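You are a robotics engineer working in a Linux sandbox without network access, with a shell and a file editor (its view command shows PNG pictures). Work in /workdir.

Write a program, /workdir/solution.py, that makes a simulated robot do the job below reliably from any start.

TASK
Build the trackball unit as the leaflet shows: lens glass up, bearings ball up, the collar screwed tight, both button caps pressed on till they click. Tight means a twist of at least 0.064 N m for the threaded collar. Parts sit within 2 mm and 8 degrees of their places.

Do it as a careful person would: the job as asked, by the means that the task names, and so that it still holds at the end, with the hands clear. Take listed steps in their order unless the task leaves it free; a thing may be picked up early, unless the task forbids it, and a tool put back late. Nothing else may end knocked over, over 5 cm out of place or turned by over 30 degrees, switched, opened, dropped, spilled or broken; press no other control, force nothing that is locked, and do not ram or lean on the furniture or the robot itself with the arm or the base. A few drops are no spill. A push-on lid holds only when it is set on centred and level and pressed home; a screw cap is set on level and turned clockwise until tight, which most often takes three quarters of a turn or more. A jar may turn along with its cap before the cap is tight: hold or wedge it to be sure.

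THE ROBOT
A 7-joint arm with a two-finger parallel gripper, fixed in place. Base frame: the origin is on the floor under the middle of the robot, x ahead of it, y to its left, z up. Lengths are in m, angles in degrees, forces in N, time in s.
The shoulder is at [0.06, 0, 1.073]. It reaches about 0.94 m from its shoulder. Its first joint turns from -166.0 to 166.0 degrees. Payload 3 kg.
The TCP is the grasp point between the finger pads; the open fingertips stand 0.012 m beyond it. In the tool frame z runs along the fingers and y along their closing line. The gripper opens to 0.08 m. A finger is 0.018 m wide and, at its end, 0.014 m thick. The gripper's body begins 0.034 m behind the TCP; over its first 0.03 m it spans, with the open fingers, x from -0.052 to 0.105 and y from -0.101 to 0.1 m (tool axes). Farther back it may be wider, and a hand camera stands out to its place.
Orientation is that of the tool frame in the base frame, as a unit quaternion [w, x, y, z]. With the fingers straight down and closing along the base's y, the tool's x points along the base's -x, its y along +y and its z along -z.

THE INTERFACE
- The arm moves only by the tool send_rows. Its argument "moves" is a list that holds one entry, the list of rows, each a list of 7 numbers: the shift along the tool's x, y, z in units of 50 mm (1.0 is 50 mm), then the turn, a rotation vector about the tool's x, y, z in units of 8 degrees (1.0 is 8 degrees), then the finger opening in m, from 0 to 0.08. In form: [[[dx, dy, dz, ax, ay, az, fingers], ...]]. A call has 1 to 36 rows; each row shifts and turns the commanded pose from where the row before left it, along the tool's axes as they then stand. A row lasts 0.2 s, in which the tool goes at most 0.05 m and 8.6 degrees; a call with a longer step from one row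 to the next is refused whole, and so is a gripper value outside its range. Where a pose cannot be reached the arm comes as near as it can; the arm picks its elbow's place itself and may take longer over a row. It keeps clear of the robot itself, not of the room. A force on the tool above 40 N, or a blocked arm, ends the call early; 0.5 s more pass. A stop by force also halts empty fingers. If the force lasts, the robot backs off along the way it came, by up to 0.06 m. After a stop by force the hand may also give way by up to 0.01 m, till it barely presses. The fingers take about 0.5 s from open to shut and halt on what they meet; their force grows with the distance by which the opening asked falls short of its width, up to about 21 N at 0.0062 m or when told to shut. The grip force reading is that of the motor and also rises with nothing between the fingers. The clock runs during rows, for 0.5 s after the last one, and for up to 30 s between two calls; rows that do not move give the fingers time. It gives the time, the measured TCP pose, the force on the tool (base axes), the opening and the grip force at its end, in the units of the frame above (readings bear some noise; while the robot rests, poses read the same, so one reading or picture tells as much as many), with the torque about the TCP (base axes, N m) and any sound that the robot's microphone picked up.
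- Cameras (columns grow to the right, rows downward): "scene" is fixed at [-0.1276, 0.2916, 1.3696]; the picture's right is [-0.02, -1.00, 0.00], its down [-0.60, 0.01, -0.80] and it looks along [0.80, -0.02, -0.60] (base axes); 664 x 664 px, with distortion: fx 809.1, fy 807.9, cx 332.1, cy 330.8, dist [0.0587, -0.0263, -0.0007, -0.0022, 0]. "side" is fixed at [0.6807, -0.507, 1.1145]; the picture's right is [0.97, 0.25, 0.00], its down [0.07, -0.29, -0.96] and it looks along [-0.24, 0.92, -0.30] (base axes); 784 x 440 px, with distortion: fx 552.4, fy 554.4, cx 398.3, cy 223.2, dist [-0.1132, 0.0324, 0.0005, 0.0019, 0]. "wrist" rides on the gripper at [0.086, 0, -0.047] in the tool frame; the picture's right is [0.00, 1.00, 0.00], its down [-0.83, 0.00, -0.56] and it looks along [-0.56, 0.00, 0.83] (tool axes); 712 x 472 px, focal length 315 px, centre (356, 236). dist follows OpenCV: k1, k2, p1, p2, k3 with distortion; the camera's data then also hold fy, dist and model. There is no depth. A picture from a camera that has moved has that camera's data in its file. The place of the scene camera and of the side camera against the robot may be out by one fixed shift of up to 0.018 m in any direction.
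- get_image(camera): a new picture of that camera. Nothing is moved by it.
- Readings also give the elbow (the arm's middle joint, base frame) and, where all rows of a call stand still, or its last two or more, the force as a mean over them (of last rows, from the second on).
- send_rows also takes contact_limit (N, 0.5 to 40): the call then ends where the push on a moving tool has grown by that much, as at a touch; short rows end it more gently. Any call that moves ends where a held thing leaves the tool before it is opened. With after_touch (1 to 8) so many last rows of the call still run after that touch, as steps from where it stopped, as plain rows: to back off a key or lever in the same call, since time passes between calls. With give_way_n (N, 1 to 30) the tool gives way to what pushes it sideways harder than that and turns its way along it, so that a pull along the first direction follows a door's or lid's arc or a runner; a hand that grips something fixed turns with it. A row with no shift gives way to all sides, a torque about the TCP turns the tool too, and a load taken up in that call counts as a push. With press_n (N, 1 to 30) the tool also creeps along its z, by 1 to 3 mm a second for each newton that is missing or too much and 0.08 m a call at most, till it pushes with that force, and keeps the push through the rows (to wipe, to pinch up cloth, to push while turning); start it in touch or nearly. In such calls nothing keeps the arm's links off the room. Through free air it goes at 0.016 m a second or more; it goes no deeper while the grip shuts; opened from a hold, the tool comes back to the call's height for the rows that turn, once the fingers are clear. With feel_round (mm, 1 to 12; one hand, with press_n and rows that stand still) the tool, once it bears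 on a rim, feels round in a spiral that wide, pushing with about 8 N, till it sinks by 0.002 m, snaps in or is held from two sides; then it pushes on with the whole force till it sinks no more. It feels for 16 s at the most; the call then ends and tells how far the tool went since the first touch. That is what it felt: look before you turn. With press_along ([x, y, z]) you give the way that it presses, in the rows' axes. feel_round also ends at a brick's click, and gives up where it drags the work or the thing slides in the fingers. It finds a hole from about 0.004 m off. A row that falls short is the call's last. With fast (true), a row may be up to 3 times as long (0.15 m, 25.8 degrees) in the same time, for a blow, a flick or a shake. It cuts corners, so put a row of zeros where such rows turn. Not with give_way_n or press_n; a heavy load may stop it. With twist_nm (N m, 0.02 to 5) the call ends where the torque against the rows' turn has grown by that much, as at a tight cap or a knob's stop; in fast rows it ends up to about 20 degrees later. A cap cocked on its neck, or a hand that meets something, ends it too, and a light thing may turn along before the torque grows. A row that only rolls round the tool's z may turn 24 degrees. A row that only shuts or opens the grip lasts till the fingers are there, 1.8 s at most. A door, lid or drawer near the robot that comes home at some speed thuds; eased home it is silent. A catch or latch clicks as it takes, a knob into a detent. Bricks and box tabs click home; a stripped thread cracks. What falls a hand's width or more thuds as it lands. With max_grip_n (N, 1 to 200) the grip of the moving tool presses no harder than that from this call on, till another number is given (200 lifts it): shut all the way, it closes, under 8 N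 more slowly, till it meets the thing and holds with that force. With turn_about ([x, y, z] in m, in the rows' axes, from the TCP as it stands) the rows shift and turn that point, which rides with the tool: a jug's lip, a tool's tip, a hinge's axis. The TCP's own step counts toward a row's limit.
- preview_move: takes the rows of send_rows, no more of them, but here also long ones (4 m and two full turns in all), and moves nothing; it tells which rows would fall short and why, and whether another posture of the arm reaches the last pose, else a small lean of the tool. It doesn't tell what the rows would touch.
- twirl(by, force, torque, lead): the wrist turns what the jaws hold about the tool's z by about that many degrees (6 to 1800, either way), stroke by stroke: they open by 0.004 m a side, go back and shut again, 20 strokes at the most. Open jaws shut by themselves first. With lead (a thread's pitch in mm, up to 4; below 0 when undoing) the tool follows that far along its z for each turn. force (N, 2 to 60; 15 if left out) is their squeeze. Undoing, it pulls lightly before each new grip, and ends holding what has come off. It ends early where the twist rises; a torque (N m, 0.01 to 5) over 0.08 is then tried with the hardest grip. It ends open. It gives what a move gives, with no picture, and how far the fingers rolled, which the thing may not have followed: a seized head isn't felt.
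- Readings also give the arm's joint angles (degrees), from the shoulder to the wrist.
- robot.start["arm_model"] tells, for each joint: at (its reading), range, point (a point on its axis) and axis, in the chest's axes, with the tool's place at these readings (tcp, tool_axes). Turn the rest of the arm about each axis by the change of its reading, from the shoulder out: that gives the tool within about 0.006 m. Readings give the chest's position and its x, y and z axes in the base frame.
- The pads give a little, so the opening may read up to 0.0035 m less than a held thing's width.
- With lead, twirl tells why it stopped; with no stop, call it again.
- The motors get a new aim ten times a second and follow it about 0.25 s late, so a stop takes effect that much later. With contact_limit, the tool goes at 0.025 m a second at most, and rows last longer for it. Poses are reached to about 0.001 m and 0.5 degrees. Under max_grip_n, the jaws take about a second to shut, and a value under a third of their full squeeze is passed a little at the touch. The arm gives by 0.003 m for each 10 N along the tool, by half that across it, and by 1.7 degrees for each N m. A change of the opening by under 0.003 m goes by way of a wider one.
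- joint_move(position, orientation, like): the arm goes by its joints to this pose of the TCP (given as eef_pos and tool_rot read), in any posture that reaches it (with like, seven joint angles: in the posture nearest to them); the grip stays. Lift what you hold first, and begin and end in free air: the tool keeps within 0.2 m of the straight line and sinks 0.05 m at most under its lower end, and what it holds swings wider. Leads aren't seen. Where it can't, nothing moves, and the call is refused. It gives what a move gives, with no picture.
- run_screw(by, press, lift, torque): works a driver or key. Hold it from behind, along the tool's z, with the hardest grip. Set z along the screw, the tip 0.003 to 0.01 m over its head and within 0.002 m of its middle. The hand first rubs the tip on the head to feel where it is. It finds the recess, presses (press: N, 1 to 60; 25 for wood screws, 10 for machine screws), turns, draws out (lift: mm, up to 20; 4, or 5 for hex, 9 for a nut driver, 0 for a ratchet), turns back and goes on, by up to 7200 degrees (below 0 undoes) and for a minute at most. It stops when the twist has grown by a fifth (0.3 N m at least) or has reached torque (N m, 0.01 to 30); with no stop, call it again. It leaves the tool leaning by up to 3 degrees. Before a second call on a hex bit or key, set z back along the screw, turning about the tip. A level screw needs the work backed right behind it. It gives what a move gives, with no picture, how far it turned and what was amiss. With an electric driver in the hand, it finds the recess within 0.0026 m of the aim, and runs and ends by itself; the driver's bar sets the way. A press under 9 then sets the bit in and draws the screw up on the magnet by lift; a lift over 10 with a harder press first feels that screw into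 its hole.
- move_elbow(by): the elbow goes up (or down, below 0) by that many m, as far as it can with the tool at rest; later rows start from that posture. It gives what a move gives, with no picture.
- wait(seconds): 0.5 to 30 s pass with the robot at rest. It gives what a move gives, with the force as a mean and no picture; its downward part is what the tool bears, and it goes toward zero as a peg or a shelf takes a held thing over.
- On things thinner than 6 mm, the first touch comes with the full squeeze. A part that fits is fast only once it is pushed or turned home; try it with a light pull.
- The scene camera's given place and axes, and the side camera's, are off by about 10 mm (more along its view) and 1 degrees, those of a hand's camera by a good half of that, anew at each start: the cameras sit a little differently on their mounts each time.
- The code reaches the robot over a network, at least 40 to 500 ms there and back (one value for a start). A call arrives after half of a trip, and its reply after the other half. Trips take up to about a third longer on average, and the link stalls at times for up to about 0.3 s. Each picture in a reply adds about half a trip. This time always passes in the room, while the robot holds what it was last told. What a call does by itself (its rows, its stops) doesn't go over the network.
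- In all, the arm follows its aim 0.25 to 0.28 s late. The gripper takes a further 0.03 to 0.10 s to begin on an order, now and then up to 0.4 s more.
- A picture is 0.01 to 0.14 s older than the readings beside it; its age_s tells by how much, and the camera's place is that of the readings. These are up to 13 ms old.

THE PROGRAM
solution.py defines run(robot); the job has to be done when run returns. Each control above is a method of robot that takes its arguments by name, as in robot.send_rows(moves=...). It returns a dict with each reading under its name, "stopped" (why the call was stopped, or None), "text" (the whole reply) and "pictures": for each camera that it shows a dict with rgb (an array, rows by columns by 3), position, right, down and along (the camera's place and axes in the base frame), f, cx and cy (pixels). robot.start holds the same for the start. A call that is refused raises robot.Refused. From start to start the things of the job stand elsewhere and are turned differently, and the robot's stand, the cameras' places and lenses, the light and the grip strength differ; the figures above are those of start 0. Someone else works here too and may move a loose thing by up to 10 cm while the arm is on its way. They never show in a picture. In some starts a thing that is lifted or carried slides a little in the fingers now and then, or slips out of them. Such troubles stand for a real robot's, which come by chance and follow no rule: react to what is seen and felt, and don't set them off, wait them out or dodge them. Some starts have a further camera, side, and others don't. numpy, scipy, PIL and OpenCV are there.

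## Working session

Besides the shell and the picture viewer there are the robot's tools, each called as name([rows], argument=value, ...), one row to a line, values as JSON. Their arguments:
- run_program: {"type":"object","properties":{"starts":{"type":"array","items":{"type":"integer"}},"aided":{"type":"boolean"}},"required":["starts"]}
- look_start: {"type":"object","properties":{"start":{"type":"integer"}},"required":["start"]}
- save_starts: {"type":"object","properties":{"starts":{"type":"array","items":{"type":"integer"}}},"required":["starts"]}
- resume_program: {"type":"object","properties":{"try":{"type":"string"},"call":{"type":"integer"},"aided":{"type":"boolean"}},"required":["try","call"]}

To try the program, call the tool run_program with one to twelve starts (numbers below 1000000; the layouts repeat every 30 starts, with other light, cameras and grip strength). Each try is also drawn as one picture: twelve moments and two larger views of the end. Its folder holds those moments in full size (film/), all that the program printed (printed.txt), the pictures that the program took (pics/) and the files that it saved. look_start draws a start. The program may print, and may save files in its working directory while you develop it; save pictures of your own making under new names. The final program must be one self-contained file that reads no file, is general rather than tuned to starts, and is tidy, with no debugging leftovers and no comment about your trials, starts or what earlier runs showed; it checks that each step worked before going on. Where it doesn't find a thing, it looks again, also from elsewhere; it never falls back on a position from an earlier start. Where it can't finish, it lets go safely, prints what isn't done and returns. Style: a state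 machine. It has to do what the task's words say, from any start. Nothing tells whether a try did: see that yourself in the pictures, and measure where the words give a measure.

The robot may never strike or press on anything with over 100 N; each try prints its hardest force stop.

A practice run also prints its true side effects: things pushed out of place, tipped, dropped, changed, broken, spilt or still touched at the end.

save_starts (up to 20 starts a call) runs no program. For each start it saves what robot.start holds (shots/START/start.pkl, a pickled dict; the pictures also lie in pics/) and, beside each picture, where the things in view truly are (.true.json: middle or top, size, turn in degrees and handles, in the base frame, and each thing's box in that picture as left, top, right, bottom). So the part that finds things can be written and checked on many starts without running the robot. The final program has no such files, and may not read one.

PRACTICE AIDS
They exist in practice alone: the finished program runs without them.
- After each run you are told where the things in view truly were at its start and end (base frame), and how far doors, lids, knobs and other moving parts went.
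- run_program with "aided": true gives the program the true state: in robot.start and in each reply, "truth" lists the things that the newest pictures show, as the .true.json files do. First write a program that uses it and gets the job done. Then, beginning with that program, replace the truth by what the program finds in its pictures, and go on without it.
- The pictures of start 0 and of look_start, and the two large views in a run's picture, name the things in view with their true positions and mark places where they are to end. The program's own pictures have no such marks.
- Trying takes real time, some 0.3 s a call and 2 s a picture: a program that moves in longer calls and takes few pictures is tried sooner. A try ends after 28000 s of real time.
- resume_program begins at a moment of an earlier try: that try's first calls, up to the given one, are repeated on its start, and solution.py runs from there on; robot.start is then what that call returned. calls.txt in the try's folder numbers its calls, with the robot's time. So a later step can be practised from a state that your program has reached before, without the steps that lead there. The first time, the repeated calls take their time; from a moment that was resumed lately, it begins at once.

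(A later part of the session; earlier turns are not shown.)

```bash
cd /workdir && cat src/00_head.py src/05_shapes.py src/10_arm.py
```

```text
"""Builds the trackball unit that the leaflet shows.

Lengths are in millimetres and angles in degrees; only class Arm and class View talk in metres.
"""
import itertools
from contextlib import suppress
from copy import copy
from dataclasses import dataclass, field, replace
from functools import cached_property, partial

import cv2
import numpy as np
from scipy import ndimage
from scipy.optimize import least_squares
from scipy.spatial import ConvexHull, KDTree
from scipy.spatial.transform import Rotation

UP = np.array([0.0, 0.0, 1.0])
SHOULDER = np.array([60.0, 0.0, 1073.0])
UPPER_ARM, FOREARM = 326.5, 392.5
NOMINAL_TABLE = 740.0


class Trouble(Exception):
    """A step did not work; the state machine looks again and decides what to do."""


# ---------------------------------------------------------------- geometry

def rot_z(angle):
    c, s = np.cos(np.radians(angle)), np.sin(np.radians(angle))
    return np.array([[c, -s, 0], [s, c, 0], [0, 0, 1]])


def rot_y(angle):
    c, s = np.cos(np.radians(angle)), np.sin(np.radians(angle))
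    return np.array([[c, 0, s], [0, 1, 0], [-s, 0, c]])


def polar(radius, angle, z=0.0):
    return rot_z(angle) @ [radius, 0, z]


def bearing_of(vector):
    return np.degrees(np.arctan2(vector[1], vector[0]))


def azimuth(point):
    return bearing_of(point - SHOULDER)


def around_robot(radius, angle, z):
    return SHOULDER * [1, 1, 0] + polar(radius, angle, z)


def wrap(angle, low=-180.0, period=360.0):
    return (angle - low) % period + low


def flat(vector):
    """Horizontal length."""
    return np.hypot(vector[..., 0], vector[..., 1])


@dataclass(frozen=True)
class Pose:
    """A tool pose: fingers down, turned by yaw, the camera's side lifted by pitch."""
    p: np.ndarray
    yaw: float
    pitch: float = 0.0

    @property
    def R(self):
        return rot_z(self.yaw) @ np.diag([-1.0, 1.0, -1.0]) @ rot_y(self.pitch)

    def shifted(self, by):
        return replace(self, p=self.p + by)

    def at_height(self, z):
        return replace(self, p=np.array([self.p[0], self.p[1], z]))

    def turned(self, angle, pivot):
        return Pose(pivot + rot_z(angle) @ (self.p - pivot), self.yaw + angle, self.pitch)

    def unwound(self):
        """The same pose with its yaw in the range that the last joint covers."""
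        ahead = azimuth(self.p)
        return replace(self, yaw=ahead + wrap(self.yaw - ahead, -135))

    def towards(self, other, share):
        return Pose(self.p + share * (other.p - self.p), self.yaw + share * (other.yaw - self.yaw),
                    self.pitch + share * (other.pitch - self.pitch))

    def steps_to(self, other, shift, turn):
        count = max(np.linalg.norm(other.p - self.p) / shift,
                    np.hypot(other.yaw - self.yaw, other.pitch - self.pitch) / turn, 1)
        count = int(np.ceil(count - 1e-6))
        return [self.towards(other, (i + 1) / count) for i in range(count)]

    def spare_reach(self):
        """How much farther the arm could stretch; negative where the pose is out of reach or may flip the wrist."""
        along = self.R[:, 2]
        flange = self.p - 207 * along - SHOULDER
        outward = flange - along * (flange @ along)
        wrist = flange - 88 * outward / np.linalg.norm(outward)
        span = np.linalg.norm(wrist)
        elbow_up = np.arccos(min(1, (FOREARM ** 2 + span ** 2 - UPPER_ARM ** 2) / (2 * FOREARM * span)))
        forearm_dip = np.degrees(np.arctan2(-wrist[2], flat(wrist)) + elbow_up) + 12
        bend = np.degrees(np.arctan2(-along[2], along @ polar(1, bearing_of(wrist)))) - forearm_dip
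        if not -108 <= self.yaw - azimuth(self.p) <= 198 or abs(self.pitch) > 13 and bend < 4:
            return -100.0
        return UPPER_ARM + FOREARM - span
# ---------------------------------------------------------------- shapes

def circle(radius, z, at=(0, 0), count=36):
    angles = np.arange(count) * 2 * np.pi / count
    return np.c_[at[0] + radius * np.cos(angles), at[1] + radius * np.sin(angles), np.full(count, z)]


def lathe(*profile, at=(0, 0)):
    """Points of a body of revolution with these (radius, z) rings."""
    return np.vstack([circle(radius, z, at) for radius, z in profile])


def sphere(radius, z):
    return lathe(*[(radius * np.cos(a), z + radius * np.sin(a)) for a in np.radians(np.arange(-85, 90, 10))])


def slab(half_x, half_y, corner, *profile):
    """Points of a rounded rectangle with these (inset, z) rings."""
    rings = []
    for inset, z in profile:
        arc = circle(corner - inset, z)
        rings.append(arc + np.sign(arc.round(6)) * [half_x - corner, half_y - corner, 0])
    return np.vstack(rings)


def box(x, y, z):
    return np.array(list(itertools.product(x, y, z)), float)


def finger_bodies(opening):
    """Convex pieces of the two fingers in the tool frame."""
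    inner = opening / 2
    tip = box((-9, 9), (inner - 1, inner + 14.5), (12, -8))
    shank = np.vstack([box((-9, 9), (inner + 3, inner + 16), (10,)),
                       box((-10.5, 10.5), (inner + 9, inner + 27), (-40,))])
    return [piece * [1, side, 1] for piece in (tip, shank) for side in (1, -1)]


# Edge contrasts: weights on red, green and blue by which the inside exceeds the outside.
BRIGHT = np.array([0.3, 0.6, 0.1])
DARK = -BRIGHT
WARM = np.array([1.0, 0.0, -1.0])
AMBER = np.array([0.4, 0.0, -1.0])
RED = np.array([0.3, -0.9, -0.1])
COLD = np.array([-0.7, -0.3, 0.0])


@dataclass(eq=False)
class Kind:
    """A sort of thing, with its origin in the middle of its underside."""
    name: str
    bodies: list            # convex pieces that it is made of
    outline: list           # (convex piece, contrast) pairs whose edges show: the body, then marks on top
    colour: object = None   # test on (level, redness, blueness)
    count: int = 1
    knob: tuple = None      # height and radius of a mirror ball on it, which shows no steady edge

    @cached_property
    def points(self):
        return np.vstack(self.bodies)

    @cached_property
    def skin(self):
        """Points all over its convex hull."""
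        corners = self.points[ConvexHull(self.points).simplices].transpose(1, 0, 2)
        points = np.vstack([a + share * (b - a) for share in np.arange(0, 1, 0.04)
                            for a, b in itertools.permutations(corners, 2)])
        return points[np.unique(np.round(points), axis=0, return_index=True)[1]]

    @cached_property
    def height(self):
        return self.points[:, 2].max()

    @cached_property
    def half(self):
        return self.points[:, :2].max(0)

    @cached_property
    def prisms(self):
        """Its pieces as upright prisms with round corners: (middle, half size, corner radius)."""
        prisms = []
        for body in self.bodies:
            middle, half = (body.max(0) + body.min(0)) / 2, np.ptp(body, axis=0) / 2
            corner = (half[:2].sum() - abs(body - middle)[:, :2].sum(1).max()) / (2 - np.sqrt(2))
            prisms.append((middle, half, min(corner, *half[:2])))
        return prisms


def simple_kind(name, body, contrast, colour, marks=(), count=1):
    return Kind(name, [body], [(body, contrast), *marks], colour, count)


def surroundings(level, stride):
    """The brightness that prevails round each pixel."""
    return cv2.resize(ndimage.median_filter(level[stride // 2::stride, stride // 2::stride], 13), level.shape[::-1])


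def ivory(level, red, blue):
    bright = level > 1.15 * np.clip(surroundings(level, 12), 0.65, 1)
    return bright & (abs(blue + 0.06) < 0.045) & (abs(red - 0.04) < 0.04)


def glassy(level, red, blue):
    return (level > 0.22) & (blue - red > 0.12) & (red > -0.55) & (abs(blue - 0.1) < 0.15)


def black_or_glassy(level, red, blue):
    black = (level < np.clip(0.6 * surroundings(level, 7), 0.1, 0.36)) & (red > -0.55)
    return black | glassy(level, red, blue)


PINS = [polar(17.5, angle) for angle in (30, 150)]
POCKETS = [polar(13, angle) for angle in (90, 210, 330)]
SWITCHES = [polar(47, angle) for angle in (0, 180)]
PLATE_TOP, BOSS_TOP, PIN_TOP, TRAY_FLOOR, BOARD_STAND = 16.0, 24.0, 35.0, 4.0, 13.0

PLATE = slab(64, 38, 16, (6, 0), (0, 3.2), (0, 14), (1.5, PLATE_TOP))
HOUSINGS = [box((-3.83, 3.83), (-9.83, 9.83), (PLATE_TOP, 22.2)) + at for at in SWITCHES]
PLUNGERS = [box((-1.47, 1.47), (-6.97, -3.03), (22.5, 23.0)) + at for at in SWITCHES]
BOSS = lathe((23, PLATE_TOP), (23, BOSS_TOP))
FOOT = Kind("foot", [PLATE, *HOUSINGS, BOSS, *[lathe((2, BOSS_TOP), (2, PIN_TOP), at=at) for at in PINS]],
            [(PLATE, DARK), *[(body, DARK) for body in HOUSINGS], *[(body, BRIGHT) for body in PLUNGERS]])
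TRAY = Kind("tray", [slab(90, 75, 7, (0, 0), (0, 9.5))], [(slab(90, 75, 7, (0.4, 8.4)), BRIGHT)])
STAND = Kind("board stand", [lathe((16, 0), (16, BOARD_STAND - TRAY_FLOOR))], [])
LEAFLET_LEAN = np.tan(np.radians(30))
LEAFLET_FACE = np.array([[x, y, z] for x in (-210, 210) for y, z in ((2, 3.5), (150, 260))], float)
LEAFLET = Kind("leaflet", [np.vstack([LEAFLET_FACE, box((-210, 210), (-1, 196), (0,))])], [(LEAFLET_FACE, BRIGHT)])

BOARD = simple_kind("board", lathe((22, 0), (22, 1.6)), COLD,
                    lambda level, red, blue: (blue > 0.3) & (red < -0.1),
                    [(circle(3.3, 1.6, at), WARM) for at in PINS])
CARRIER = simple_kind("carrier", lathe((22, 0), (22, 14)), WARM,
                      lambda level, red, blue: (abs(blue + 0.2) < 0.1) & (abs(red - 0.09) < 0.08) & (level > 0.4),
                      [(circle(6.11, 14), DARK), *[(circle(5.11, 14, at), DARK) for at in POCKETS],
                       *[(circle(2.18, 14, at), DARK) for at in PINS]])
LENS = simple_kind("lens", lathe((5.7, 0), (5.9, 1), (5.9, 13)), DARK, black_or_glassy, [(circle(4.27, 13), BRIGHT)])
BEARING = Kind("bearing", [np.vstack([lathe((5, 0), (5, 11.5)), sphere(3, 13)])],
               [(lathe((4.65, 0), (4.97, 0.4), (4.97, 10.6), (3.35, 12.05)), AMBER), (circle(2.86, 12.1), -WARM)],
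               lambda level, red, blue: (blue < -0.27) & (abs(red - 0.18) < 0.17), count=3, knob=(13, 3.5))
BALL = Kind("ball", [sphere(17, 17)], [(sphere(16.7, 17), RED)], lambda level, red, blue: (red > 0.6) & (blue > -0.25))
COLLAR = simple_kind("collar", lathe((27, 0), (27.1, 30), (26.3, 36), (23.9, 44), (19.4, 52)), COLD,
                     lambda level, red, blue: (red < -0.45) & (blue < 0.27))
CAP_BODY = slab(9.85, 19.8, 4.1, (0, 0), (0, 10.5), (0.4, 11.4), (1.3, 11.85))
ORANGE_CAP = simple_kind("orange cap", CAP_BODY, AMBER, lambda level, red, blue: (red > 0.4) & (blue < -0.3))
WHITE_CAP = simple_kind("white cap", CAP_BODY, 4 * WARM + 0.3 * BRIGHT, ivory, [(slab(9.85, 19.8, 4.1, (0.3, 11.2)), BRIGHT)])
SOCKET = simple_kind("socket", box((-4, 4), (-10, 10), (0,)), DARK, None)   # in the underside of a cap
PARTS = (BOARD, COLLAR, BALL, CARRIER, ORANGE_CAP, WHITE_CAP, BEARING, LENS)
CAPS, SMALL, KEYED = (ORANGE_CAP, WHITE_CAP), (LENS, BEARING), (BOARD, CARRIER, ORANGE_CAP, WHITE_CAP)


@dataclass(eq=False)
class Thing:
    kind: Kind
    p: np.ndarray
    R: np.ndarray = field(default_factory=lambda: np.eye(3))
    score: float = 0.0
    sunk: float = -np.inf   # level below which it is out of sight

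    @property
    def yaw(self):
        return bearing_of(self.R[:, 0])

    @property
    def tilt(self):
        return np.degrees(np.arccos(np.clip(self.R[2, 2], -1, 1)))

    @property
    def middle(self):
        return self.at(UP * self.kind.height / 2)

    @property
    def bottom(self):
        return self.at(self.kind.points)[:, 2].min()

    @property
    def top(self):
        return self.at(self.kind.points)[:, 2].max()

    @property
    def bodies(self):
        return [self.at(body) for body in self.kind.bodies]

    def at(self, local):
        return local @ self.R.T + self.p

    def local(self, points):
        return (points - self.p) @ self.R

    def within(self, origin, axes):
        """This thing as seen from a frame."""
        return replace(self, p=(self.p - origin) @ axes, R=axes.T @ self.R)

    def carried(self, origin, axes):
        """The reverse of within."""
        return replace(self, p=origin + axes @ self.p, R=axes @ self.R)

    def moved(self, shift=0.0, turn=np.eye(3)):
        """Shifted, and turned about its middle."""
        return replace(self, p=self.middle + shift + turn @ (self.p - self.middle), R=turn @ self.R)


def resting(kind, xy, floor, R):
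    """A thing with its middle over xy that rests on this level."""
    thing = Thing(kind, np.zeros(3), R)
    return thing.moved(np.array([*(xy[:2] - thing.middle[:2]), floor - thing.bottom]))


def settled(thing, floor):
    """How a thing comes to rest when it is let go just over a level."""
    leaning = polar(1, bearing_of(thing.R[:, 2]) + 90)
    turn = Rotation.from_rotvec(leaning * (90 * round(thing.tilt / 90) - thing.tilt), degrees=True)
    return resting(thing.kind, thing.middle, floor, turn.as_matrix() @ thing.R)


# ---------------------------------------------------------------- the arm

LIGHT_TOUCH = 1.4   # N


def tool_place(reply):
    return 1000 * np.array(reply["eef_pos"])


def tool_axes(reply):
    w, x, y, z = reply["tool_rot"]
    return Rotation.from_quat([x, y, z, w]).as_matrix()


class Arm:
    """Sends rows and keeps track of the pose that the arm was last told to take."""

    def __init__(self, robot):
        self.robot = robot
        self.reply = robot.start
        self.opening = 80.0
        self.squeeze = 200
        self.clicked = False
        self.aim = self.measured()
        self.aim_axes = self.axes

    @property
    def p(self):
        return tool_place(self.reply)

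    @property
    def axes(self):
        return tool_axes(self.reply)

    @property
    def width(self):
        return 1000 * self.reply["grip_width"]

    @property
    def force(self):
        return np.array(self.reply.get("mean force", self.reply["wrist_force"]))

    @property
    def twist(self):
        """The torque against a clockwise turn, in N m."""
        return self.reply["wrist_torque"][2]

    @property
    def twisted(self):
        """Whether the elbow or the wrist has drifted to where the arm loses reach."""
        angles = self.reply["joint angles"]
        return abs(angles[2]) > 48 or abs(angles[4]) > 105

    def measured(self):
        axes = self.axes
        yaw = bearing_of(axes[:, 1]) - 90
        return Pose(self.p, yaw, np.degrees(np.arctan2(axes[2, 0], -axes[2, 2]))).unwound()

    def send(self, rows, **options):
        """Runs the rows; returns why they were stopped, or None."""
        for first in range(0, len(rows), 36):
            batch = [[float(value) for value in row] for row in rows[first:first + 36]]
            self.reply = self.robot.send_rows(moves=[batch], max_grip_n=self.squeeze, **options)
            self.clicked |= any(word in str(self.reply.get("heard")) for word in ("snap", "click"))
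            if self.reply["stopped"]:
                return self.reply["stopped"]
            if "out of reach" in self.reply["text"]:
                return "a pose is out of reach"
        return None

    def move(self, *poses, shift=40, turn=8, rest=0, **options):
        """Goes through the poses in straight lines; returns why it was stopped, or None."""
        rows = []
        for goal in poses:
            for pose in self.aim.steps_to(goal, shift, turn):
                step = self.aim_axes.T @ (pose.p - self.aim.p) / 50
                twist = Rotation.from_matrix(self.aim_axes.T @ pose.R).as_rotvec(degrees=True) / 8
                rows.append([*step, *twist, self.opening / 1000])
                self.aim, self.aim_axes = pose, pose.R
        stopped = self.send(rows + [[0] * 6 + [self.opening / 1000]] * rest, **options)
        if stopped:
            self.aim_here()
        return stopped

    def glide(self, *poses, **options):
        """A move that should meet nothing."""
        stopped = self.move(*poses, **options)
        if stopped:
            raise Trouble(stopped)

    def roll(self, angle, pace, **options):
        """Turns about the tool's own axis, clockwise as seen from above; returns why it was stopped, or None."""
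        count = int(np.ceil(abs(angle) / pace))
        stopped = self.send([[0, 0, 0, 0, 0, angle / count / 8, self.opening / 1000]] * count, **options) if count else None
        self.aim_here()
        return stopped

    def untwist(self, pose):
        """Goes to a pose by the joints, with the elbow up and the wrist straight."""
        x, y, z, w = Rotation.from_matrix(pose.R).as_quat().tolist()
        self.reply = self.robot.joint_move(position=(pose.p / 1000).tolist(), orientation=[w, x, y, z],
                                           like=[float(azimuth(pose.p)), 5, 0, 130, 0, 45, 0])
        self.aim_here()

    def aim_here(self):
        self.aim, self.aim_axes = self.measured(), self.axes

    def settle(self, goal, within):
        """Comes down onto a pose, and again with the miss allowed for, until it is hit closely or something is felt."""
        self.glide(goal.shifted(4 * UP), rest=2)
        miss = 0.3 * (self.p - self.aim.p) * [1, 1, 0]
        for _ in range(5):
            self.glide(goal.shifted(2.5 * UP - miss), goal.shifted(-miss), rest=2)
            if flat(self.p - goal.p) < within or self.force[2] > LIGHT_TOUCH:
                return
            miss += 0.7 * (self.p - goal.p)

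    def lower(self, z, limit):
        """Goes straight down to z, or until it touches something; returns whether it touched."""
        drop = self.p[2] - z
        stages = [self.aim.shifted(UP * (left - drop)) for left in (4.5, 3, 1.5) if left < drop - 1]
        return bool(self.move(*stages, self.aim.shifted(-UP * drop), shift=2.5, contact_limit=limit))

    def rise_to(self, z):
        self.glide(self.aim.shifted(UP * max(0, z - self.p[2])), shift=8, rest=2)

    def grip(self, opening, squeeze=None):
        self.opening = float(np.clip(opening, 0, 80))
        self.squeeze = squeeze or self.squeeze
        self.send([[0] * 6 + [self.opening / 1000]])
```

```bash
cd /workdir && cat src/20_view.py src/25_fit.py
```

```text
# ---------------------------------------------------------------- the hand camera

CAMERA_PLACE = np.array([85.8, 0.0, -47.2])
CAMERA_AXES = rot_y(-34.234) @ rot_z(90)
MOUNT_SPREAD = np.array([6, 6, 8, 0.7, 0.7, 0.7])


@dataclass
class Optics:
    """What all pictures of the hand camera share."""
    mount: np.ndarray = field(default_factory=lambda: np.zeros(6))  # error of its seat: shift, turn
    table_colour: np.ndarray = field(default_factory=lambda: np.full(3, 128.0))


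class View:
    """A picture of the hand camera, with the readings of the resting arm."""

    def __init__(self, picture, reply, optics):
        self.rgb = np.ascontiguousarray(picture["rgb"])
        self.focal = picture["f"]
        self.centre = np.array([picture["cx"], picture["cy"]])
        self.given_place = 1000 * np.asarray(picture["position"], float)
        self.given_axes = Rotation.from_matrix(
            np.array([picture["right"], picture["down"], picture["along"]]).T).as_matrix()
        self.tcp, self.tool_axes = tool_place(reply), tool_axes(reply)
        self.opening = 1000 * reply["grip_width"]
        self.optics = optics
        self.masks = {}

    def in_tool_frame(self):
        """The same picture, for things that ride with the tool."""
        view = copy(self)
        view.given_place = (self.given_place - self.tcp) @ self.tool_axes
        view.given_axes = self.tool_axes.T @ self.given_axes
        view.tcp, view.tool_axes = np.zeros(3), np.eye(3)
        return view

    @cached_property
    def tone(self):
        """The picture with the table's colour scaled to 1."""
        return (self.rgb / self.optics.table_colour).astype(np.float32)

    @cached_property
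    def linear(self):
        return self.tone ** 2.2

    @cached_property
    def colours(self):
        """Brightness, and how much redder and bluer than the table each pixel is."""
        red, green, blue = cv2.split(cv2.GaussianBlur(self.tone, (0, 0), 0.7) + 0.02)
        return green, np.log(red / green), np.log(blue / green)

    def mask_of(self, kind):
        if kind not in self.masks:
            self.masks[kind] = kind.colour(*self.colours)
        return self.masks[kind]

    def camera(self, mount=None):
        mount = self.optics.mount if mount is None else mount
        turn = cv2.Rodrigues(np.radians(mount[3:]))[0]
        return self.given_place + self.given_axes @ mount[:3], self.given_axes @ turn

    def project(self, points, mount=None):
        place, axes = self.camera(mount)
        local = (points - place) @ axes
        return local[..., :2] / np.maximum(local[..., 2:], 1.0) * self.focal + self.centre

    def rays(self, pixels, mount=None):
        place, axes = self.camera(mount)
        local = (np.asarray(pixels, float) - self.centre) / self.focal
        rays = np.concatenate([local, np.ones_like(local[..., :1])], -1) @ axes.T
        return place, rays / np.linalg.norm(rays, axis=-1, keepdims=True)

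    def on_level(self, pixels, z):
        place, rays = self.rays(pixels)
        return place + rays * ((z - place[2]) / np.minimum(rays[..., 2:], -0.02))

    def cover(self, bodies, grow=0):
        """Mask of the pixels that these convex bodies cover."""
        mask = np.zeros(self.rgb.shape[:2], np.uint8)
        place, axes = self.camera()
        for points in bodies:
            points = points[(points - place) @ axes[:, 2] > 5]
            if len(points) > 2:
                hull = cv2.convexHull(np.clip(self.project(points), -4000, 4000).astype(np.float32))
                cv2.fillConvexPoly(mask, np.round(hull * 8).astype(np.int32), 1, shift=3)
        if grow:
            mask = cv2.dilate(mask, np.ones((2 * grow + 1, 2 * grow + 1), np.uint8))
        return mask > 0

    def open_pixels(self, bodies=()):
        """Mask of the pixels that neither the fingers nor these bodies (a list, or a function of the view) hide."""
        fingers = [part @ self.tool_axes.T + self.tcp for part in finger_bodies(self.opening)]
        mask = ~self.cover([*fingers, *(bodies(self) if callable(bodies) else bodies)], grow=2)
        mask[:2] = mask[-2:] = mask[:, :2] = mask[:, -2:] = False
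        return mask


def sample(image, pixels, smooth=cv2.INTER_LINEAR):
    """The image at these pixel positions; zero outside it."""
    grid = pixels.reshape(len(pixels), -1, 2).astype(np.float32)
    values = cv2.remap(image.astype(np.float32, copy=False), grid[..., 0], grid[..., 1], smooth)
    return values.reshape(pixels.shape[:-1] + image.shape[2:])


def matched_features(views):
    """Pixel pairs that show the same spot: (first view, second view, pixels, pixels)."""
    sift = cv2.SIFT_create(1500, contrastThreshold=0.02, enable_precise_upscale=True)
    found = []
    for view in views:
        grey = cv2.cvtColor(view.rgb, cv2.COLOR_RGB2GRAY)
        points, codes = sift.detectAndCompute(grey, None)
        found.append((np.array([point.pt for point in points]), codes))
    pairs = []
    for i, j in itertools.combinations(range(len(views)), 2):
        if min(len(found[i][0]), len(found[j][0])) < 2:
            continue
        best = [(a.queryIdx, a.trainIdx) for a, b in cv2.BFMatcher().knnMatch(found[i][1], found[j][1], k=2)
                if a.distance < 0.75 * b.distance]
        if best:
            first, second = np.array(best).T
            pairs.append((views[i], views[j], found[i][0][first], found[j][0][second]))
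    return pairs


def triangulate(pairs, mount):
    """The points where the paired rays meet, their miss in pixels, and which of them can be real."""
    points, misses, real = [], [], []
    for first, second, pixels_a, pixels_b in pairs:
        (from_a, a), (from_b, b) = first.rays(pixels_a, mount), second.rays(pixels_b, mount)
        normal = np.cross(a, b)
        square = np.maximum((normal ** 2).sum(1), 1e-9)
        along_a = (np.cross(from_b - from_a, b) * normal).sum(1) / square
        along_b = (np.cross(from_b - from_a, a) * normal).sum(1) / square
        points.append((from_a + a * along_a[:, None] + from_b + b * along_b[:, None]) / 2)
        gap = normal @ (from_b - from_a) / np.sqrt(square)
        misses.append(gap * first.focal / np.hypot(along_a, along_b))
        real.append((square > 0.01) & (np.minimum(along_a, along_b) > 140) & (np.maximum(along_a, along_b) < 900))
    return np.vstack(points), np.concatenate(misses), np.concatenate(real)


def calibrate_on_features(views, mount):
    """Sets mount so that the views agree; returns the spots of the scene that they agree on."""
    pairs = matched_features(views)
    if not pairs:
        return np.zeros((0, 3))
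    for tolerance in (25, 8, 3, 1.5):
        _, miss, real = triangulate(pairs, mount)
        used = real & (abs(miss) < tolerance)

        def residuals(trial):
            return np.r_[triangulate(pairs, trial)[1][used], 0.4 * trial / MOUNT_SPREAD]

        mount[:] = least_squares(residuals, mount, loss="cauchy", f_scale=tolerance / 4).x
    points, miss, real = triangulate(pairs, mount)
    return points[real & (abs(miss) < 1)]


# ---------------------------------------------------------------- fitting outlines to edges

def silhouette(view, body, spacing):
    """Points along the outline of a convex body, with their outward normals in the picture."""
    pixels = view.project(body)
    first = cv2.convexHull(pixels.astype(np.float32), returnPoints=False).ravel()
    second = np.roll(first, -1)
    sides = pixels[second] - pixels[first]
    lengths = np.maximum(np.linalg.norm(sides, axis=1), 1e-9)
    ends = np.cumsum(lengths)
    count = int(np.clip(ends[-1] / spacing, 12, 160))
    marks = (np.arange(count) + 0.5) * ends[-1] / count
    side = np.searchsorted(ends, marks)
    back = ((ends[side] - marks) / lengths[side])[:, None]
    normals = np.c_[sides[:, 1], -sides[:, 0]] / lengths[:, None]
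    normals *= np.sign((normals * (pixels[first] - pixels[first].mean(0))).sum(1))[:, None]
    return body[first[side]] * back + body[second[side]] * (1 - back), normals[side]


def nearest_edges(view, pixels, normals, contrast, reach):
    """How far along each normal the edge lies, and how clear it is (0 to 1)."""
    steps = np.arange(-reach - 1, reach + 1.01, 0.25)
    line = pixels[:, None] + steps[:, None] * normals[:, None]
    beside = 0.7 * normals[:, None, ::-1] * [1, -1]
    profile = sum(sample(view.linear, line + k * beside, cv2.INTER_CUBIC) for k in (-1, 0, 1)) / 3
    slope = -4 * ndimage.gaussian_filter1d((profile * contrast[:, None]).sum(2), 2.5, axis=1, order=1)
    clarity = slope / (ndimage.gaussian_filter1d(profile.mean(2), 4, axis=1) + 0.03)
    peaks = (slope >= np.roll(slope, 1, 1)) & (slope >= np.roll(slope, -1, 1))
    peaks[:, :3] = peaks[:, -3:] = False
    merit = peaks * np.sqrt(np.maximum(clarity, 0) * np.maximum(slope, 0)) * np.exp(-0.8 * (steps / reach) ** 2)
    rows, best = np.arange(len(pixels)), np.clip(merit.argmax(1), 1, len(steps) - 2)
    before, peak, after = (slope[rows, best + k] for k in (-1, 0, 1))
    offsets = steps[best] + np.clip((before - after) / np.minimum(before - 2 * peak + after, -1e-9) / 8, -0.25, 0.25)
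    return offsets, (merit[rows, best] > 0) * np.clip(clarity[rows, best] / 0.08 - 0.25, 0, 1)


def edge_evidence(view, thing, visible, reach):
    """Visible outline points of a thing: (points, normals, offsets of the edges, their clarity)."""
    eye = view.camera()[0]
    top_shows = (eye - thing.middle) @ thing.R[:, 2] > 10
    found = [(*silhouette(view, thing.at(body), 2.5), contrast)
             for body, contrast in thing.kind.outline[:None if top_shows else 1]]
    points, normals = (np.vstack([entry[k] for entry in found]) for k in (0, 1))
    contrast = np.vstack([np.tile(entry[2], (len(entry[0]), 1)) for entry in found])
    pixels = view.project(points)
    shown = (sample(visible, pixels) > 0.99) & (points[:, 2] > thing.sunk)
    if thing.kind.knob:
        to_knob = thing.at(UP * thing.kind.knob[0]) - points
        to_eye = (eye - points) / np.linalg.norm(eye - points, axis=1, keepdims=True)
        shown &= ((to_knob * to_eye).sum(1) < 1) | (np.linalg.norm(np.cross(to_knob, to_eye), axis=1) > thing.kind.knob[1])
    if not shown.any():
        return np.zeros((0, 3)), np.zeros((0, 2)), np.zeros(0), np.zeros(0)
    return points[shown], normals[shown], *nearest_edges(view, pixels[shown], normals[shown], contrast[shown], reach)


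def freedoms(shifts=(), turns=()):
    """Ways in which a thing may differ from its guess, each as long as it is likely to go."""
    return np.array([[*shift, 0, 0, 0] for shift in shifts] + [[0, 0, 0, *turn] for turn in turns], float)


ON_LEVEL = freedoms([(20, 0, 0), (0, 20, 0)], [(0, 0, 20)])
SLIGHTLY = freedoms([(3, 0, 0), (0, 3, 0)], [(0, 0, 3)])
UPRIGHT = freedoms(20 * np.eye(3), [(0, 0, 20)])
ANYHOW = freedoms(20 * np.eye(3), 20 * np.eye(3))


def displaced(thing, motion):
    return thing.moved(motion[:3], cv2.Rodrigues(np.radians(motion[3:]))[0])


def edge_equations(view, thing, visible, reach, ways, with_mount=False):
    """Linear equations that pull the outline onto its edges, with robust weights."""
    points, normals, offsets, clarity = edge_evidence(view, thing, visible, reach)
    pixels = view.project(points)
    columns = [view.project(points + 1e-3 * (way[:3] + np.cross(np.radians(way[3:]), points - thing.middle)))
               for way in ways]
    if with_mount:
        columns += [view.project(points, view.optics.mount + 1e-3 * way) for way in np.diag(MOUNT_SPREAD)]
    slopes = np.array([((column - pixels) * normals).sum(1) * 1e3 for column in columns]).T
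    return slopes, offsets, clarity


def robust_step(slopes, offsets, clarity, gone, scale):
    """Least-squares step that discounts stray edges; gone is how far the unknowns are from their guess."""
    step = np.zeros(len(gone))
    for width in (3 * scale, scale, scale, scale):
        weights = clarity / (1 + ((offsets - slopes @ step) / width) ** 2)
        step = np.linalg.solve((slopes.T * weights) @ slopes + np.eye(len(gone)), (slopes.T * weights) @ offsets - gone)
    return step


def fit(views, guess, ways=ON_LEVEL, reaches=(5, 3, 2, 2), hidden_by=()):
    """Moves a thing until its outline lies on the edges; its score is the share that then does."""
    if not views:
        return replace(guess, score=0.0)
    masks = [view.open_pixels(hidden_by) for view in views]
    thing, gone = guess, np.zeros(len(ways))
    for reach in reaches:
        equations = [edge_equations(view, thing, mask, reach, ways) for view, mask in zip(views, masks)]
        gone = gone + robust_step(*map(np.concatenate, zip(*equations)), gone, max(0.3, reach / 6))
        thing = displaced(guess, gone @ ways)
    evidence = [edge_evidence(view, thing, mask, 2)[2:] for view, mask in zip(views, masks)]
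    offsets, clarity = map(np.concatenate, zip(*evidence))
    return replace(thing, score=(clarity * np.exp(-(offsets / 0.9) ** 2)).sum() / max(len(offsets), 12))


def best_fit(views, guesses, **options):
    return max((fit(views, guess, **options) for guess in guesses), key=lambda thing: thing.score)


def calibrate_on_edges(views, things, hidden_by):
    """Refines the camera's seat together with these upright things; returns the things."""
    mount, things, size = views[0].optics.mount, list(things), len(UPRIGHT)
    for reach in (5, 4, 3, 2, 2, 2):
        equations = []
        for view, (k, thing) in itertools.product(views, enumerate(things)):
            mask = view.open_pixels(hidden_by(view, thing))
            slopes, offsets, clarity = edge_equations(view, thing, mask, reach, UPRIGHT, with_mount=True)
            wide = np.zeros((len(slopes), size * len(things) + 6))
            wide[:, size * k:size * (k + 1)], wide[:, -6:] = slopes[:, :size], slopes[:, size:]
            equations.append((wide, offsets, clarity))
        gone = np.r_[np.zeros(size * len(things)), mount / MOUNT_SPREAD]
        step = robust_step(*map(np.concatenate, zip(*equations)), gone, max(0.3, reach / 6))
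        things = [displaced(thing, way @ UPRIGHT) for thing, way in zip(things, step[:-6].reshape(-1, size))]
        mount += step[-6:] * MOUNT_SPREAD
    return things
```

```bash
cd /workdir && cat src/30_find.py
```

```text
# ---------------------------------------------------------------- finding things

def work_heading(picture):
    """The direction in which a fixed camera sees the coloured parts, or None."""
    hue, purity, value = cv2.split(cv2.cvtColor(cv2.GaussianBlur(picture["rgb"], (3, 3), 0), cv2.COLOR_RGB2HSV))
    blue = (hue > 100) & (hue < 125) & (purity > 130) & (value > 45)
    red = ((hue < 4) | (hue > 172)) & (purity > 150) & (value > 70)
    orange = (hue > 6) & (hue < 16) & (purity > 160) & (value > 100)
    place, headings = 1000 * np.asarray(picture["position"]), []
    for rows, columns in map(np.nonzero, (blue, red, orange)):
        rays = np.c_[columns - picture["cx"], rows - picture["cy"], np.full(len(rows), picture["f"])]
        rays = rays @ np.array([picture["right"], picture["down"], picture["along"]])
        spots = place + rays * (NOMINAL_TABLE - place[2]) / np.minimum(rays[:, 2:], -1) - SHOULDER
        spots = spots[abs(flat(spots) - 720) < 380]
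        if len(spots) > 20:
            headings.append(np.median(bearing_of(spots.T)))
    return np.mean(headings) if headings else None


def commonest_colour(views):
    """The colour of the table: the bright grey that fills most of these pictures."""
    pixels = np.vstack([view.rgb[view.open_pixels()][::7] for view in views]).astype(float)
    counts = ndimage.gaussian_filter1d(np.bincount(pixels[:, 1].astype(int), minlength=256) * np.arange(256.0), 5)
    return np.median(pixels[abs(pixels[:, 1] - counts.argmax()) < 10], axis=0)


def find_leaflet(views, spots, table):
    """The leaflet's stand, from printed spots on its leaning face."""
    spots = spots[(spots[:, 2] > table + 25) & (spots[:, 2] < table + 270) & (flat(spots - SHOULDER) < 1300)]
    if len(spots) < 8:
        return None
    lean, best = LEAFLET_LEAN, np.zeros((0, 3))
    for turn in azimuth(np.median(spots, axis=0)) - 90 + np.arange(-60, 60.0):
        local = spots @ rot_z(turn) - lean * (spots[:, 2:] - table) * [0, 1, 0]
        alike = abs(local[:, None, 1] - local[None, :, 1]) < 3
        if alike.sum(1).max() > len(best):
            yaw, best = turn, local[alike[alike.sum(1).argmax()]]
    if len(best) < 8:
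        return None
    leaflet = Thing(LEAFLET, rot_z(yaw) @ [np.median(best[:, 0]), best[:, 1].mean(), table], rot_z(yaw))
    heights = np.arange(10, 150, 5.0)
    inside, outside = (np.vstack([np.c_[np.full_like(heights, side * x), lean * heights, heights] for side in (1, -1)])
                       for x in (208, 212))
    masks = [view.open_pixels() for view in views]

    def side_contrast(guess):
        total = 0
        for view, mask in zip(views, masks):
            a, b = view.project(guess.at(inside)), view.project(guess.at(outside))
            step = sample(view.colours[0], a) - sample(view.colours[0], b)
            total += (np.clip(step, -0.15, 0.15) * (sample(mask, a) * sample(mask, b) > 0.99)).sum()
        return total

    for shifts in (np.arange(-200, 200, 3), np.arange(-8, 9)):
        leaflet = max((leaflet.moved(shift * leaflet.R[:, 0]) for shift in shifts), key=side_contrast)
        leaflet = fit(views, leaflet, reaches=(5, 3))
    return leaflet


class TopView:
    """The pictures merged into one seen from straight above."""
    CELL = 3.0

    def __init__(self, views, middle, z, hidden_by):
        ticks = np.arange(-540, 540, self.CELL)
        x, y = np.meshgrid(middle[0] + ticks, middle[1] + ticks)
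        self.points = np.dstack([x, y, np.full_like(x, z)])
        layers = []
        for view in views:
            pixels = view.project(self.points)
            seen = sample(view.open_pixels(hidden_by), pixels) > 0.99
            layers.append(np.where(seen[..., None], sample(np.dstack(view.colours), pixels), np.inf))
        count = np.isfinite(layers).sum(0)
        median = np.take_along_axis(np.sort(layers, axis=0), count[None] // 2 % len(views), 0)[0]
        self.level, self.red, self.blue = np.where(count > 0, median, 0).transpose(2, 0, 1)

    @cached_property
    def bare_table(self):
        """Mask of the largest stretch that has the table's colour."""
        alike = (abs(self.level - 1) < 0.3) & (abs(self.red) < 0.07) & (abs(self.blue) < 0.07)
        labels = ndimage.label(ndimage.binary_opening(alike, iterations=3))[0]
        return ndimage.binary_closing(labels == np.bincount(labels.ravel())[1:].argmax() + 1, iterations=3)

    @cached_property
    def table_outline(self):
        return cv2.convexHull(self.points[self.bare_table][:, :2].astype(np.float32))

    def on_table(self, point):
        return cv2.pointPolygonTest(self.table_outline, (float(point[0]), float(point[1])), True) > -30

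    def rectangles(self, kind, floor):
        """Likely places of the foot, which is darker than the table, or the tray, which is paler."""
        grey = (abs(self.red) < 0.08) & (abs(self.blue) < 0.1)
        shade = np.log(np.clip(self.level, 0.6, 1.35))
        inside = np.where(grey & (self.level > 0.3), shade - 3 * self.blue if kind is TRAY else -shade, 0)
        outside = np.where(grey & (self.level > 0), inside, 0.25)
        ticks = np.arange(-44, 45) * self.CELL
        grid, found = np.dstack([*np.meshgrid(ticks, ticks), np.zeros((len(ticks),) * 2)]), []
        for yaw in range(0, 180, 3):
            local = (grid @ rot_z(yaw))[..., :2]
            beyond, sides = abs(local) - kind.half, []
            for axis, side in itertools.product((0, 1), (1, -1)):
                here = (beyond.argmax(2) == axis) & (side * local[..., axis] > 0)
                inner, outer = (here & (abs(beyond.max(2) - offset) < 6) for offset in (-9, 9))
                sides.append(cv2.filter2D(inside.astype(np.float32), -1, inner / inner.sum())
                             - cv2.filter2D(outside.astype(np.float32), -1, outer / outer.sum()))
            response = (np.mean(sides, axis=0) + 0.5 * np.min(sides, axis=0)) * (flat(self.points - SHOULDER) < 950)
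            cell = np.unravel_index(response.argmax(), response.shape)
            found.append((response[cell], resting(kind, self.points[cell], floor, rot_z(yaw))))
        return [thing for _, thing in sorted(found, key=lambda entry: -entry[0])[:4]]


def patches(mask):
    """The outer contours of the patches in a mask."""
    mask = cv2.morphologyEx(mask.astype(np.uint8), cv2.MORPH_CLOSE, np.ones((3, 3), np.uint8))
    contours, links = cv2.findContours(mask, cv2.RETR_CCOMP, cv2.CHAIN_APPROX_NONE)
    return [contour[:, 0] for k, contour in enumerate(contours) if links[0, k, 3] < 0 and len(contour) >= 10]


def lying(heading):
    """The axes of a round part that lies on its side with its top toward this heading."""
    return rot_z(heading) @ rot_y(90)


def hole_pattern_yaw(view, thing):
    """The yaw of the board or the carrier, from its two pin holes."""
    top = 1.6 if thing.kind is BOARD else thing.kind.height
    holes = np.vstack([circle(3.0 if thing.kind is BOARD else 1.0, top, at, 10) for at in PINS])
    yaws = np.arange(0, 360, 2.0)
    pixels = view.project(np.array([thing.p + holes @ rot_z(yaw).T for yaw in yaws]))
    if thing.kind is BOARD:
        return yaws[sample(view.colours[1], pixels).reshape(len(yaws), 2, -1).mean(2).min(1).argmax()]
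    pockets = np.vstack([circle(2.5, top, at, 7) for at in POCKETS])
    more = view.project(np.array([thing.p + pockets @ rot_z(yaw).T for yaw in yaws]))
    return yaws[(sample(view.colours[0], pixels).mean(1) + sample(view.colours[0], more).mean(1)).argmin()]


def round_postures(kind, place, floor):
    return [resting(kind, place, floor, axes) for axes in [np.eye(3), *map(lying, range(0, 360, 45))]]


def postures(view, kind, contour, floor):
    """Guesses of how a thing of this kind may rest where this patch shows."""
    centre = cv2.minAreaRect(contour)[0]
    upright = resting(kind, view.on_level(centre, floor + kind.height / 2), floor, np.eye(3))
    if kind in CAPS:
        level = floor + (11 if kind is WHITE_CAP else 7)
        spots = view.on_level(contour, level)
        long_way = np.linalg.svd(spots - spots.mean(0), full_matrices=False)[2][0]
        return [resting(kind, view.on_level(centre, level), floor, rot_z(bearing_of(long_way) + 90))]
    if kind in KEYED:
        upright = fit([view], upright, reaches=(4,))
        return [resting(kind, upright.p, floor, rot_z(hole_pattern_yaw(view, upright)))]
    if kind in SMALL:
        return round_postures(kind, view.on_level(centre, floor + 6), floor)
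    return [upright]


def patch_match(view, thing, visible):
    """How well a thing's outline is filled by its colour and set off by another; None if it is hidden."""
    body = [thing.at(thing.kind.outline[0][0])]
    inside = view.cover(body)
    if not inside.any() or visible[inside].mean() < 0.6 or not sample(visible, view.project(thing.middle[None]))[0]:
        return None
    mask = view.mask_of(thing.kind)
    rim = view.cover(body, grow=5) & ~view.cover(body, grow=2) & visible
    return min(1, mask[inside & visible].mean() / 0.6) * (1 - mask[rim].sum() / max(rim.sum(), 1))


def sightings(view, kind, floor_under, hidden_by):
    """The things of this kind that one picture seems to show."""
    visible = view.open_pixels(hidden_by)
    for contour in patches(view.mask_of(kind) & visible):
        floor = floor_under(kind, view, contour.mean(0))
        place = view.on_level(contour.mean(0), floor + kind.height / 2)
        expected = view.project(resting(kind, place, floor, np.eye(3)).at(kind.points)).astype(np.float32)
        share = cv2.contourArea(cv2.convexHull(contour)) / max(cv2.contourArea(cv2.convexHull(expected)), 1)
        if 0.3 < share < 2.2 and flat(place - SHOULDER) < 1000:
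            thing = best_fit([view], postures(view, kind, contour, floor), reaches=(3, 2), hidden_by=hidden_by)
            thing.score *= patch_match(view, thing, visible) or 0
            if thing.score > 0.2:
                yield thing


def glass_shows(view, lens, z=LENS.height):
    """Whether the end of a lens that is at this height in it looks like glass."""
    return sample(glassy(*view.colours), view.project(lens.at(circle(1.5, z)))).mean() > 0.4


def top_vote(view, thing):
    """Positive where a picture shows that a part's top is at the end at which it is taken to be, else negative."""
    toward = view.camera()[0] - thing.middle
    facing = toward @ thing.R[:, 2] / np.linalg.norm(toward)
    if thing.kind is BEARING:
        top, bottom = (sample(view.colours[0], view.project(thing.at(sphere(1.4, z)))).std() for z in (14.2, -2.2))
        return (top - bottom) * max(0.5 - abs(facing), 0) / (toward @ toward)
    near_end = thing.kind.height * (facing > 0)
    if thing.kind is LENS:
        is_top = glass_shows(view, thing, near_end)
    else:
        is_top = fit([view], Thing(SOCKET, thing.at(UP * near_end), thing.R), SLIGHTLY, (3, 2)).score < 0.5
    return (1 if is_top == (facing > 0) else -1) * max(abs(facing) - 0.25, 0) / (toward @ toward)


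def right_way_up(views, thing, hidden_by):
    """A part whose ends have a like outline, turned end for end if the pictures show its top at the other end."""
    if thing.kind not in (*SMALL, *CAPS):
        return thing
    votes = [top_vote(view, thing) for view in views if patch_match(view, thing, view.open_pixels(hidden_by))]
    if thing.kind is BEARING and abs(thing.tilt - 90) > 60:
        votes = [90 - thing.tilt]   # it cannot stand on its ball
    if sum(votes) >= 0:
        return thing
    length = 12 if thing.kind is BEARING else thing.kind.height
    return replace(thing, p=thing.at(UP * length), R=thing.R @ rot_y(180))


def agreement(views, thing, hidden_by):
    """How well the better half of the pictures show a thing; None if none has it in sight."""
    matches = [(view, patch_match(view, thing, view.open_pixels(hidden_by))) for view in views]
    scores = sorted(match * fit([view], thing, reaches=(), hidden_by=hidden_by).score
                    for view, match in matches if match is not None)
    return np.mean(scores[-max(2, len(scores) // 2):]) * (1 if len(scores) > 1 else 0.75) if scores else None


def same_spot(thing, other):
    return flat(thing.middle - other.middle) < thing.kind.half.min() + 5


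def find_parts(views, kind, floor_under, hidden_by, known=()):
    """The things of this kind that the pictures agree on, the surest first; known ones are looked for in place too."""
    seen = sorted((thing for view in views for thing in sightings(view, kind, floor_under, hidden_by)),
                  key=lambda thing: -thing.score)
    clusters = [[thing] for thing in known]
    while seen:
        guesses = [thing for thing in seen if same_spot(thing, seen[0])]
        seen = [thing for thing in seen if thing not in guesses]
        if kind in SMALL:
            guesses = round_postures(kind, np.median([thing.middle for thing in guesses], axis=0), guesses[0].bottom)
        clusters.append(guesses)
    masks, fitted, found = [view.open_pixels(hidden_by) for view in views], [], []
    for guesses in clusters:
        showing = [view for view, mask in zip(views, masks) if patch_match(view, guesses[0], mask) is not None]
        leaning = abs(wrap(guesses[0].tilt, -45, 90)) > 1 and len(showing) > 1
        thing = best_fit(showing, guesses, ways=ANYHOW if leaning else ON_LEVEL, reaches=(3, 2, 2), hidden_by=hidden_by)
        fitted.append(replace(thing, score=agreement(showing, thing, hidden_by) or 0))
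    for thing in sorted(fitted, key=lambda thing: -thing.score):
        if thing.score > 0.33 and not any(same_spot(thing, other) for other in found):
            found.append(right_way_up(views, thing, hidden_by))
    return found


def crossings(views, kind, masks):
    """Points at which the rays to patches of a kind's colour meet."""
    centres = [[cv2.minAreaRect(patch)[0] for patch in sorted(patches(view.mask_of(kind) & mask), key=len)[-4:]]
               for view, mask in zip(views, masks)]
    pairs = [(views[i], views[j], np.array([a]), np.array([b]))
             for i, j in itertools.combinations(range(len(views)), 2) for a in centres[i] for b in centres[j]]
    if not pairs:
        return []
    points, misses, _ = triangulate(pairs, None)
    near = np.min([np.linalg.norm(points - view.camera()[0], axis=1) for view in views], axis=0) < 350
    return list(points[near & (abs(misses) < 12) & (abs(points[:, 2] - NOMINAL_TABLE - 40) < 42)])


def best_coloured(views, kind, masks, spots):
    """The few of these spots that most have a kind's colour, in the pictures whose masks show them."""
    def blurred(view, mask):
        return sample(cv2.blur(mask.astype(np.float32), (13, 13)), view.project(spots))

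    share = (sum(blurred(view, view.mask_of(kind) & mask) for view, mask in zip(views, masks))
             / (0.7 + sum(map(blurred, views, masks))))
    best = []
    while len(best) < 3 and share.max() > 0.4:
        best.append(spots[share.argmax()])
        share[flat(spots - best[-1]) < 8] = 0
    return best


def find_tumbled(views, kind, masked, hiding, hints):
    """A thing of this kind at any height and in any posture, or None; for parts that have fallen.

    It is not looked for on the masked bodies; hiding(view, thing) tells what may stand before it.
    """
    masks = [view.open_pixels(masked) for view in views]
    leans = [(0, 0), (0, 180), *itertools.product(range(0, 360, 45), (25, 55, 90))]
    spins = {BOARD: range(0, 360, 20), CARRIER: range(0, 360, 20)}.get(kind, range(0, 180, 30) if kind in CAPS else (0,))

    def filled(thing):
        return sum(patch_match(view, thing, mask) or 0 for view, mask in zip(views, masks))

    def placed(point, axes):
        return Thing(kind, point - axes[:, 2] * kind.height / 2, axes)

    best = None
    for point in sorted(crossings(views, kind, masks), key=lambda point: -filled(placed(point, np.eye(3))))[:2] + hints:
        hidden_by = partial(hiding, thing=placed(point, np.eye(3)))
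        guesses = [placed(point, rot_z(heading) @ rot_y(lean) @ rot_z(spin)) for heading, lean in leans for spin in spins]
        guesses = sorted(guesses, key=lambda guess: -fit(views, guess, UPRIGHT, (6,), hidden_by).score)[:8]
        thing = best_fit(views, guesses, ways=ANYHOW, reaches=(8, 5, 3, 2, 2), hidden_by=hidden_by)
        thing.score = agreement(views, thing, hidden_by) or 0
        if thing.score > (best.score if best else 0.45):
            best = right_way_up(views, thing, hidden_by)
    return best
```

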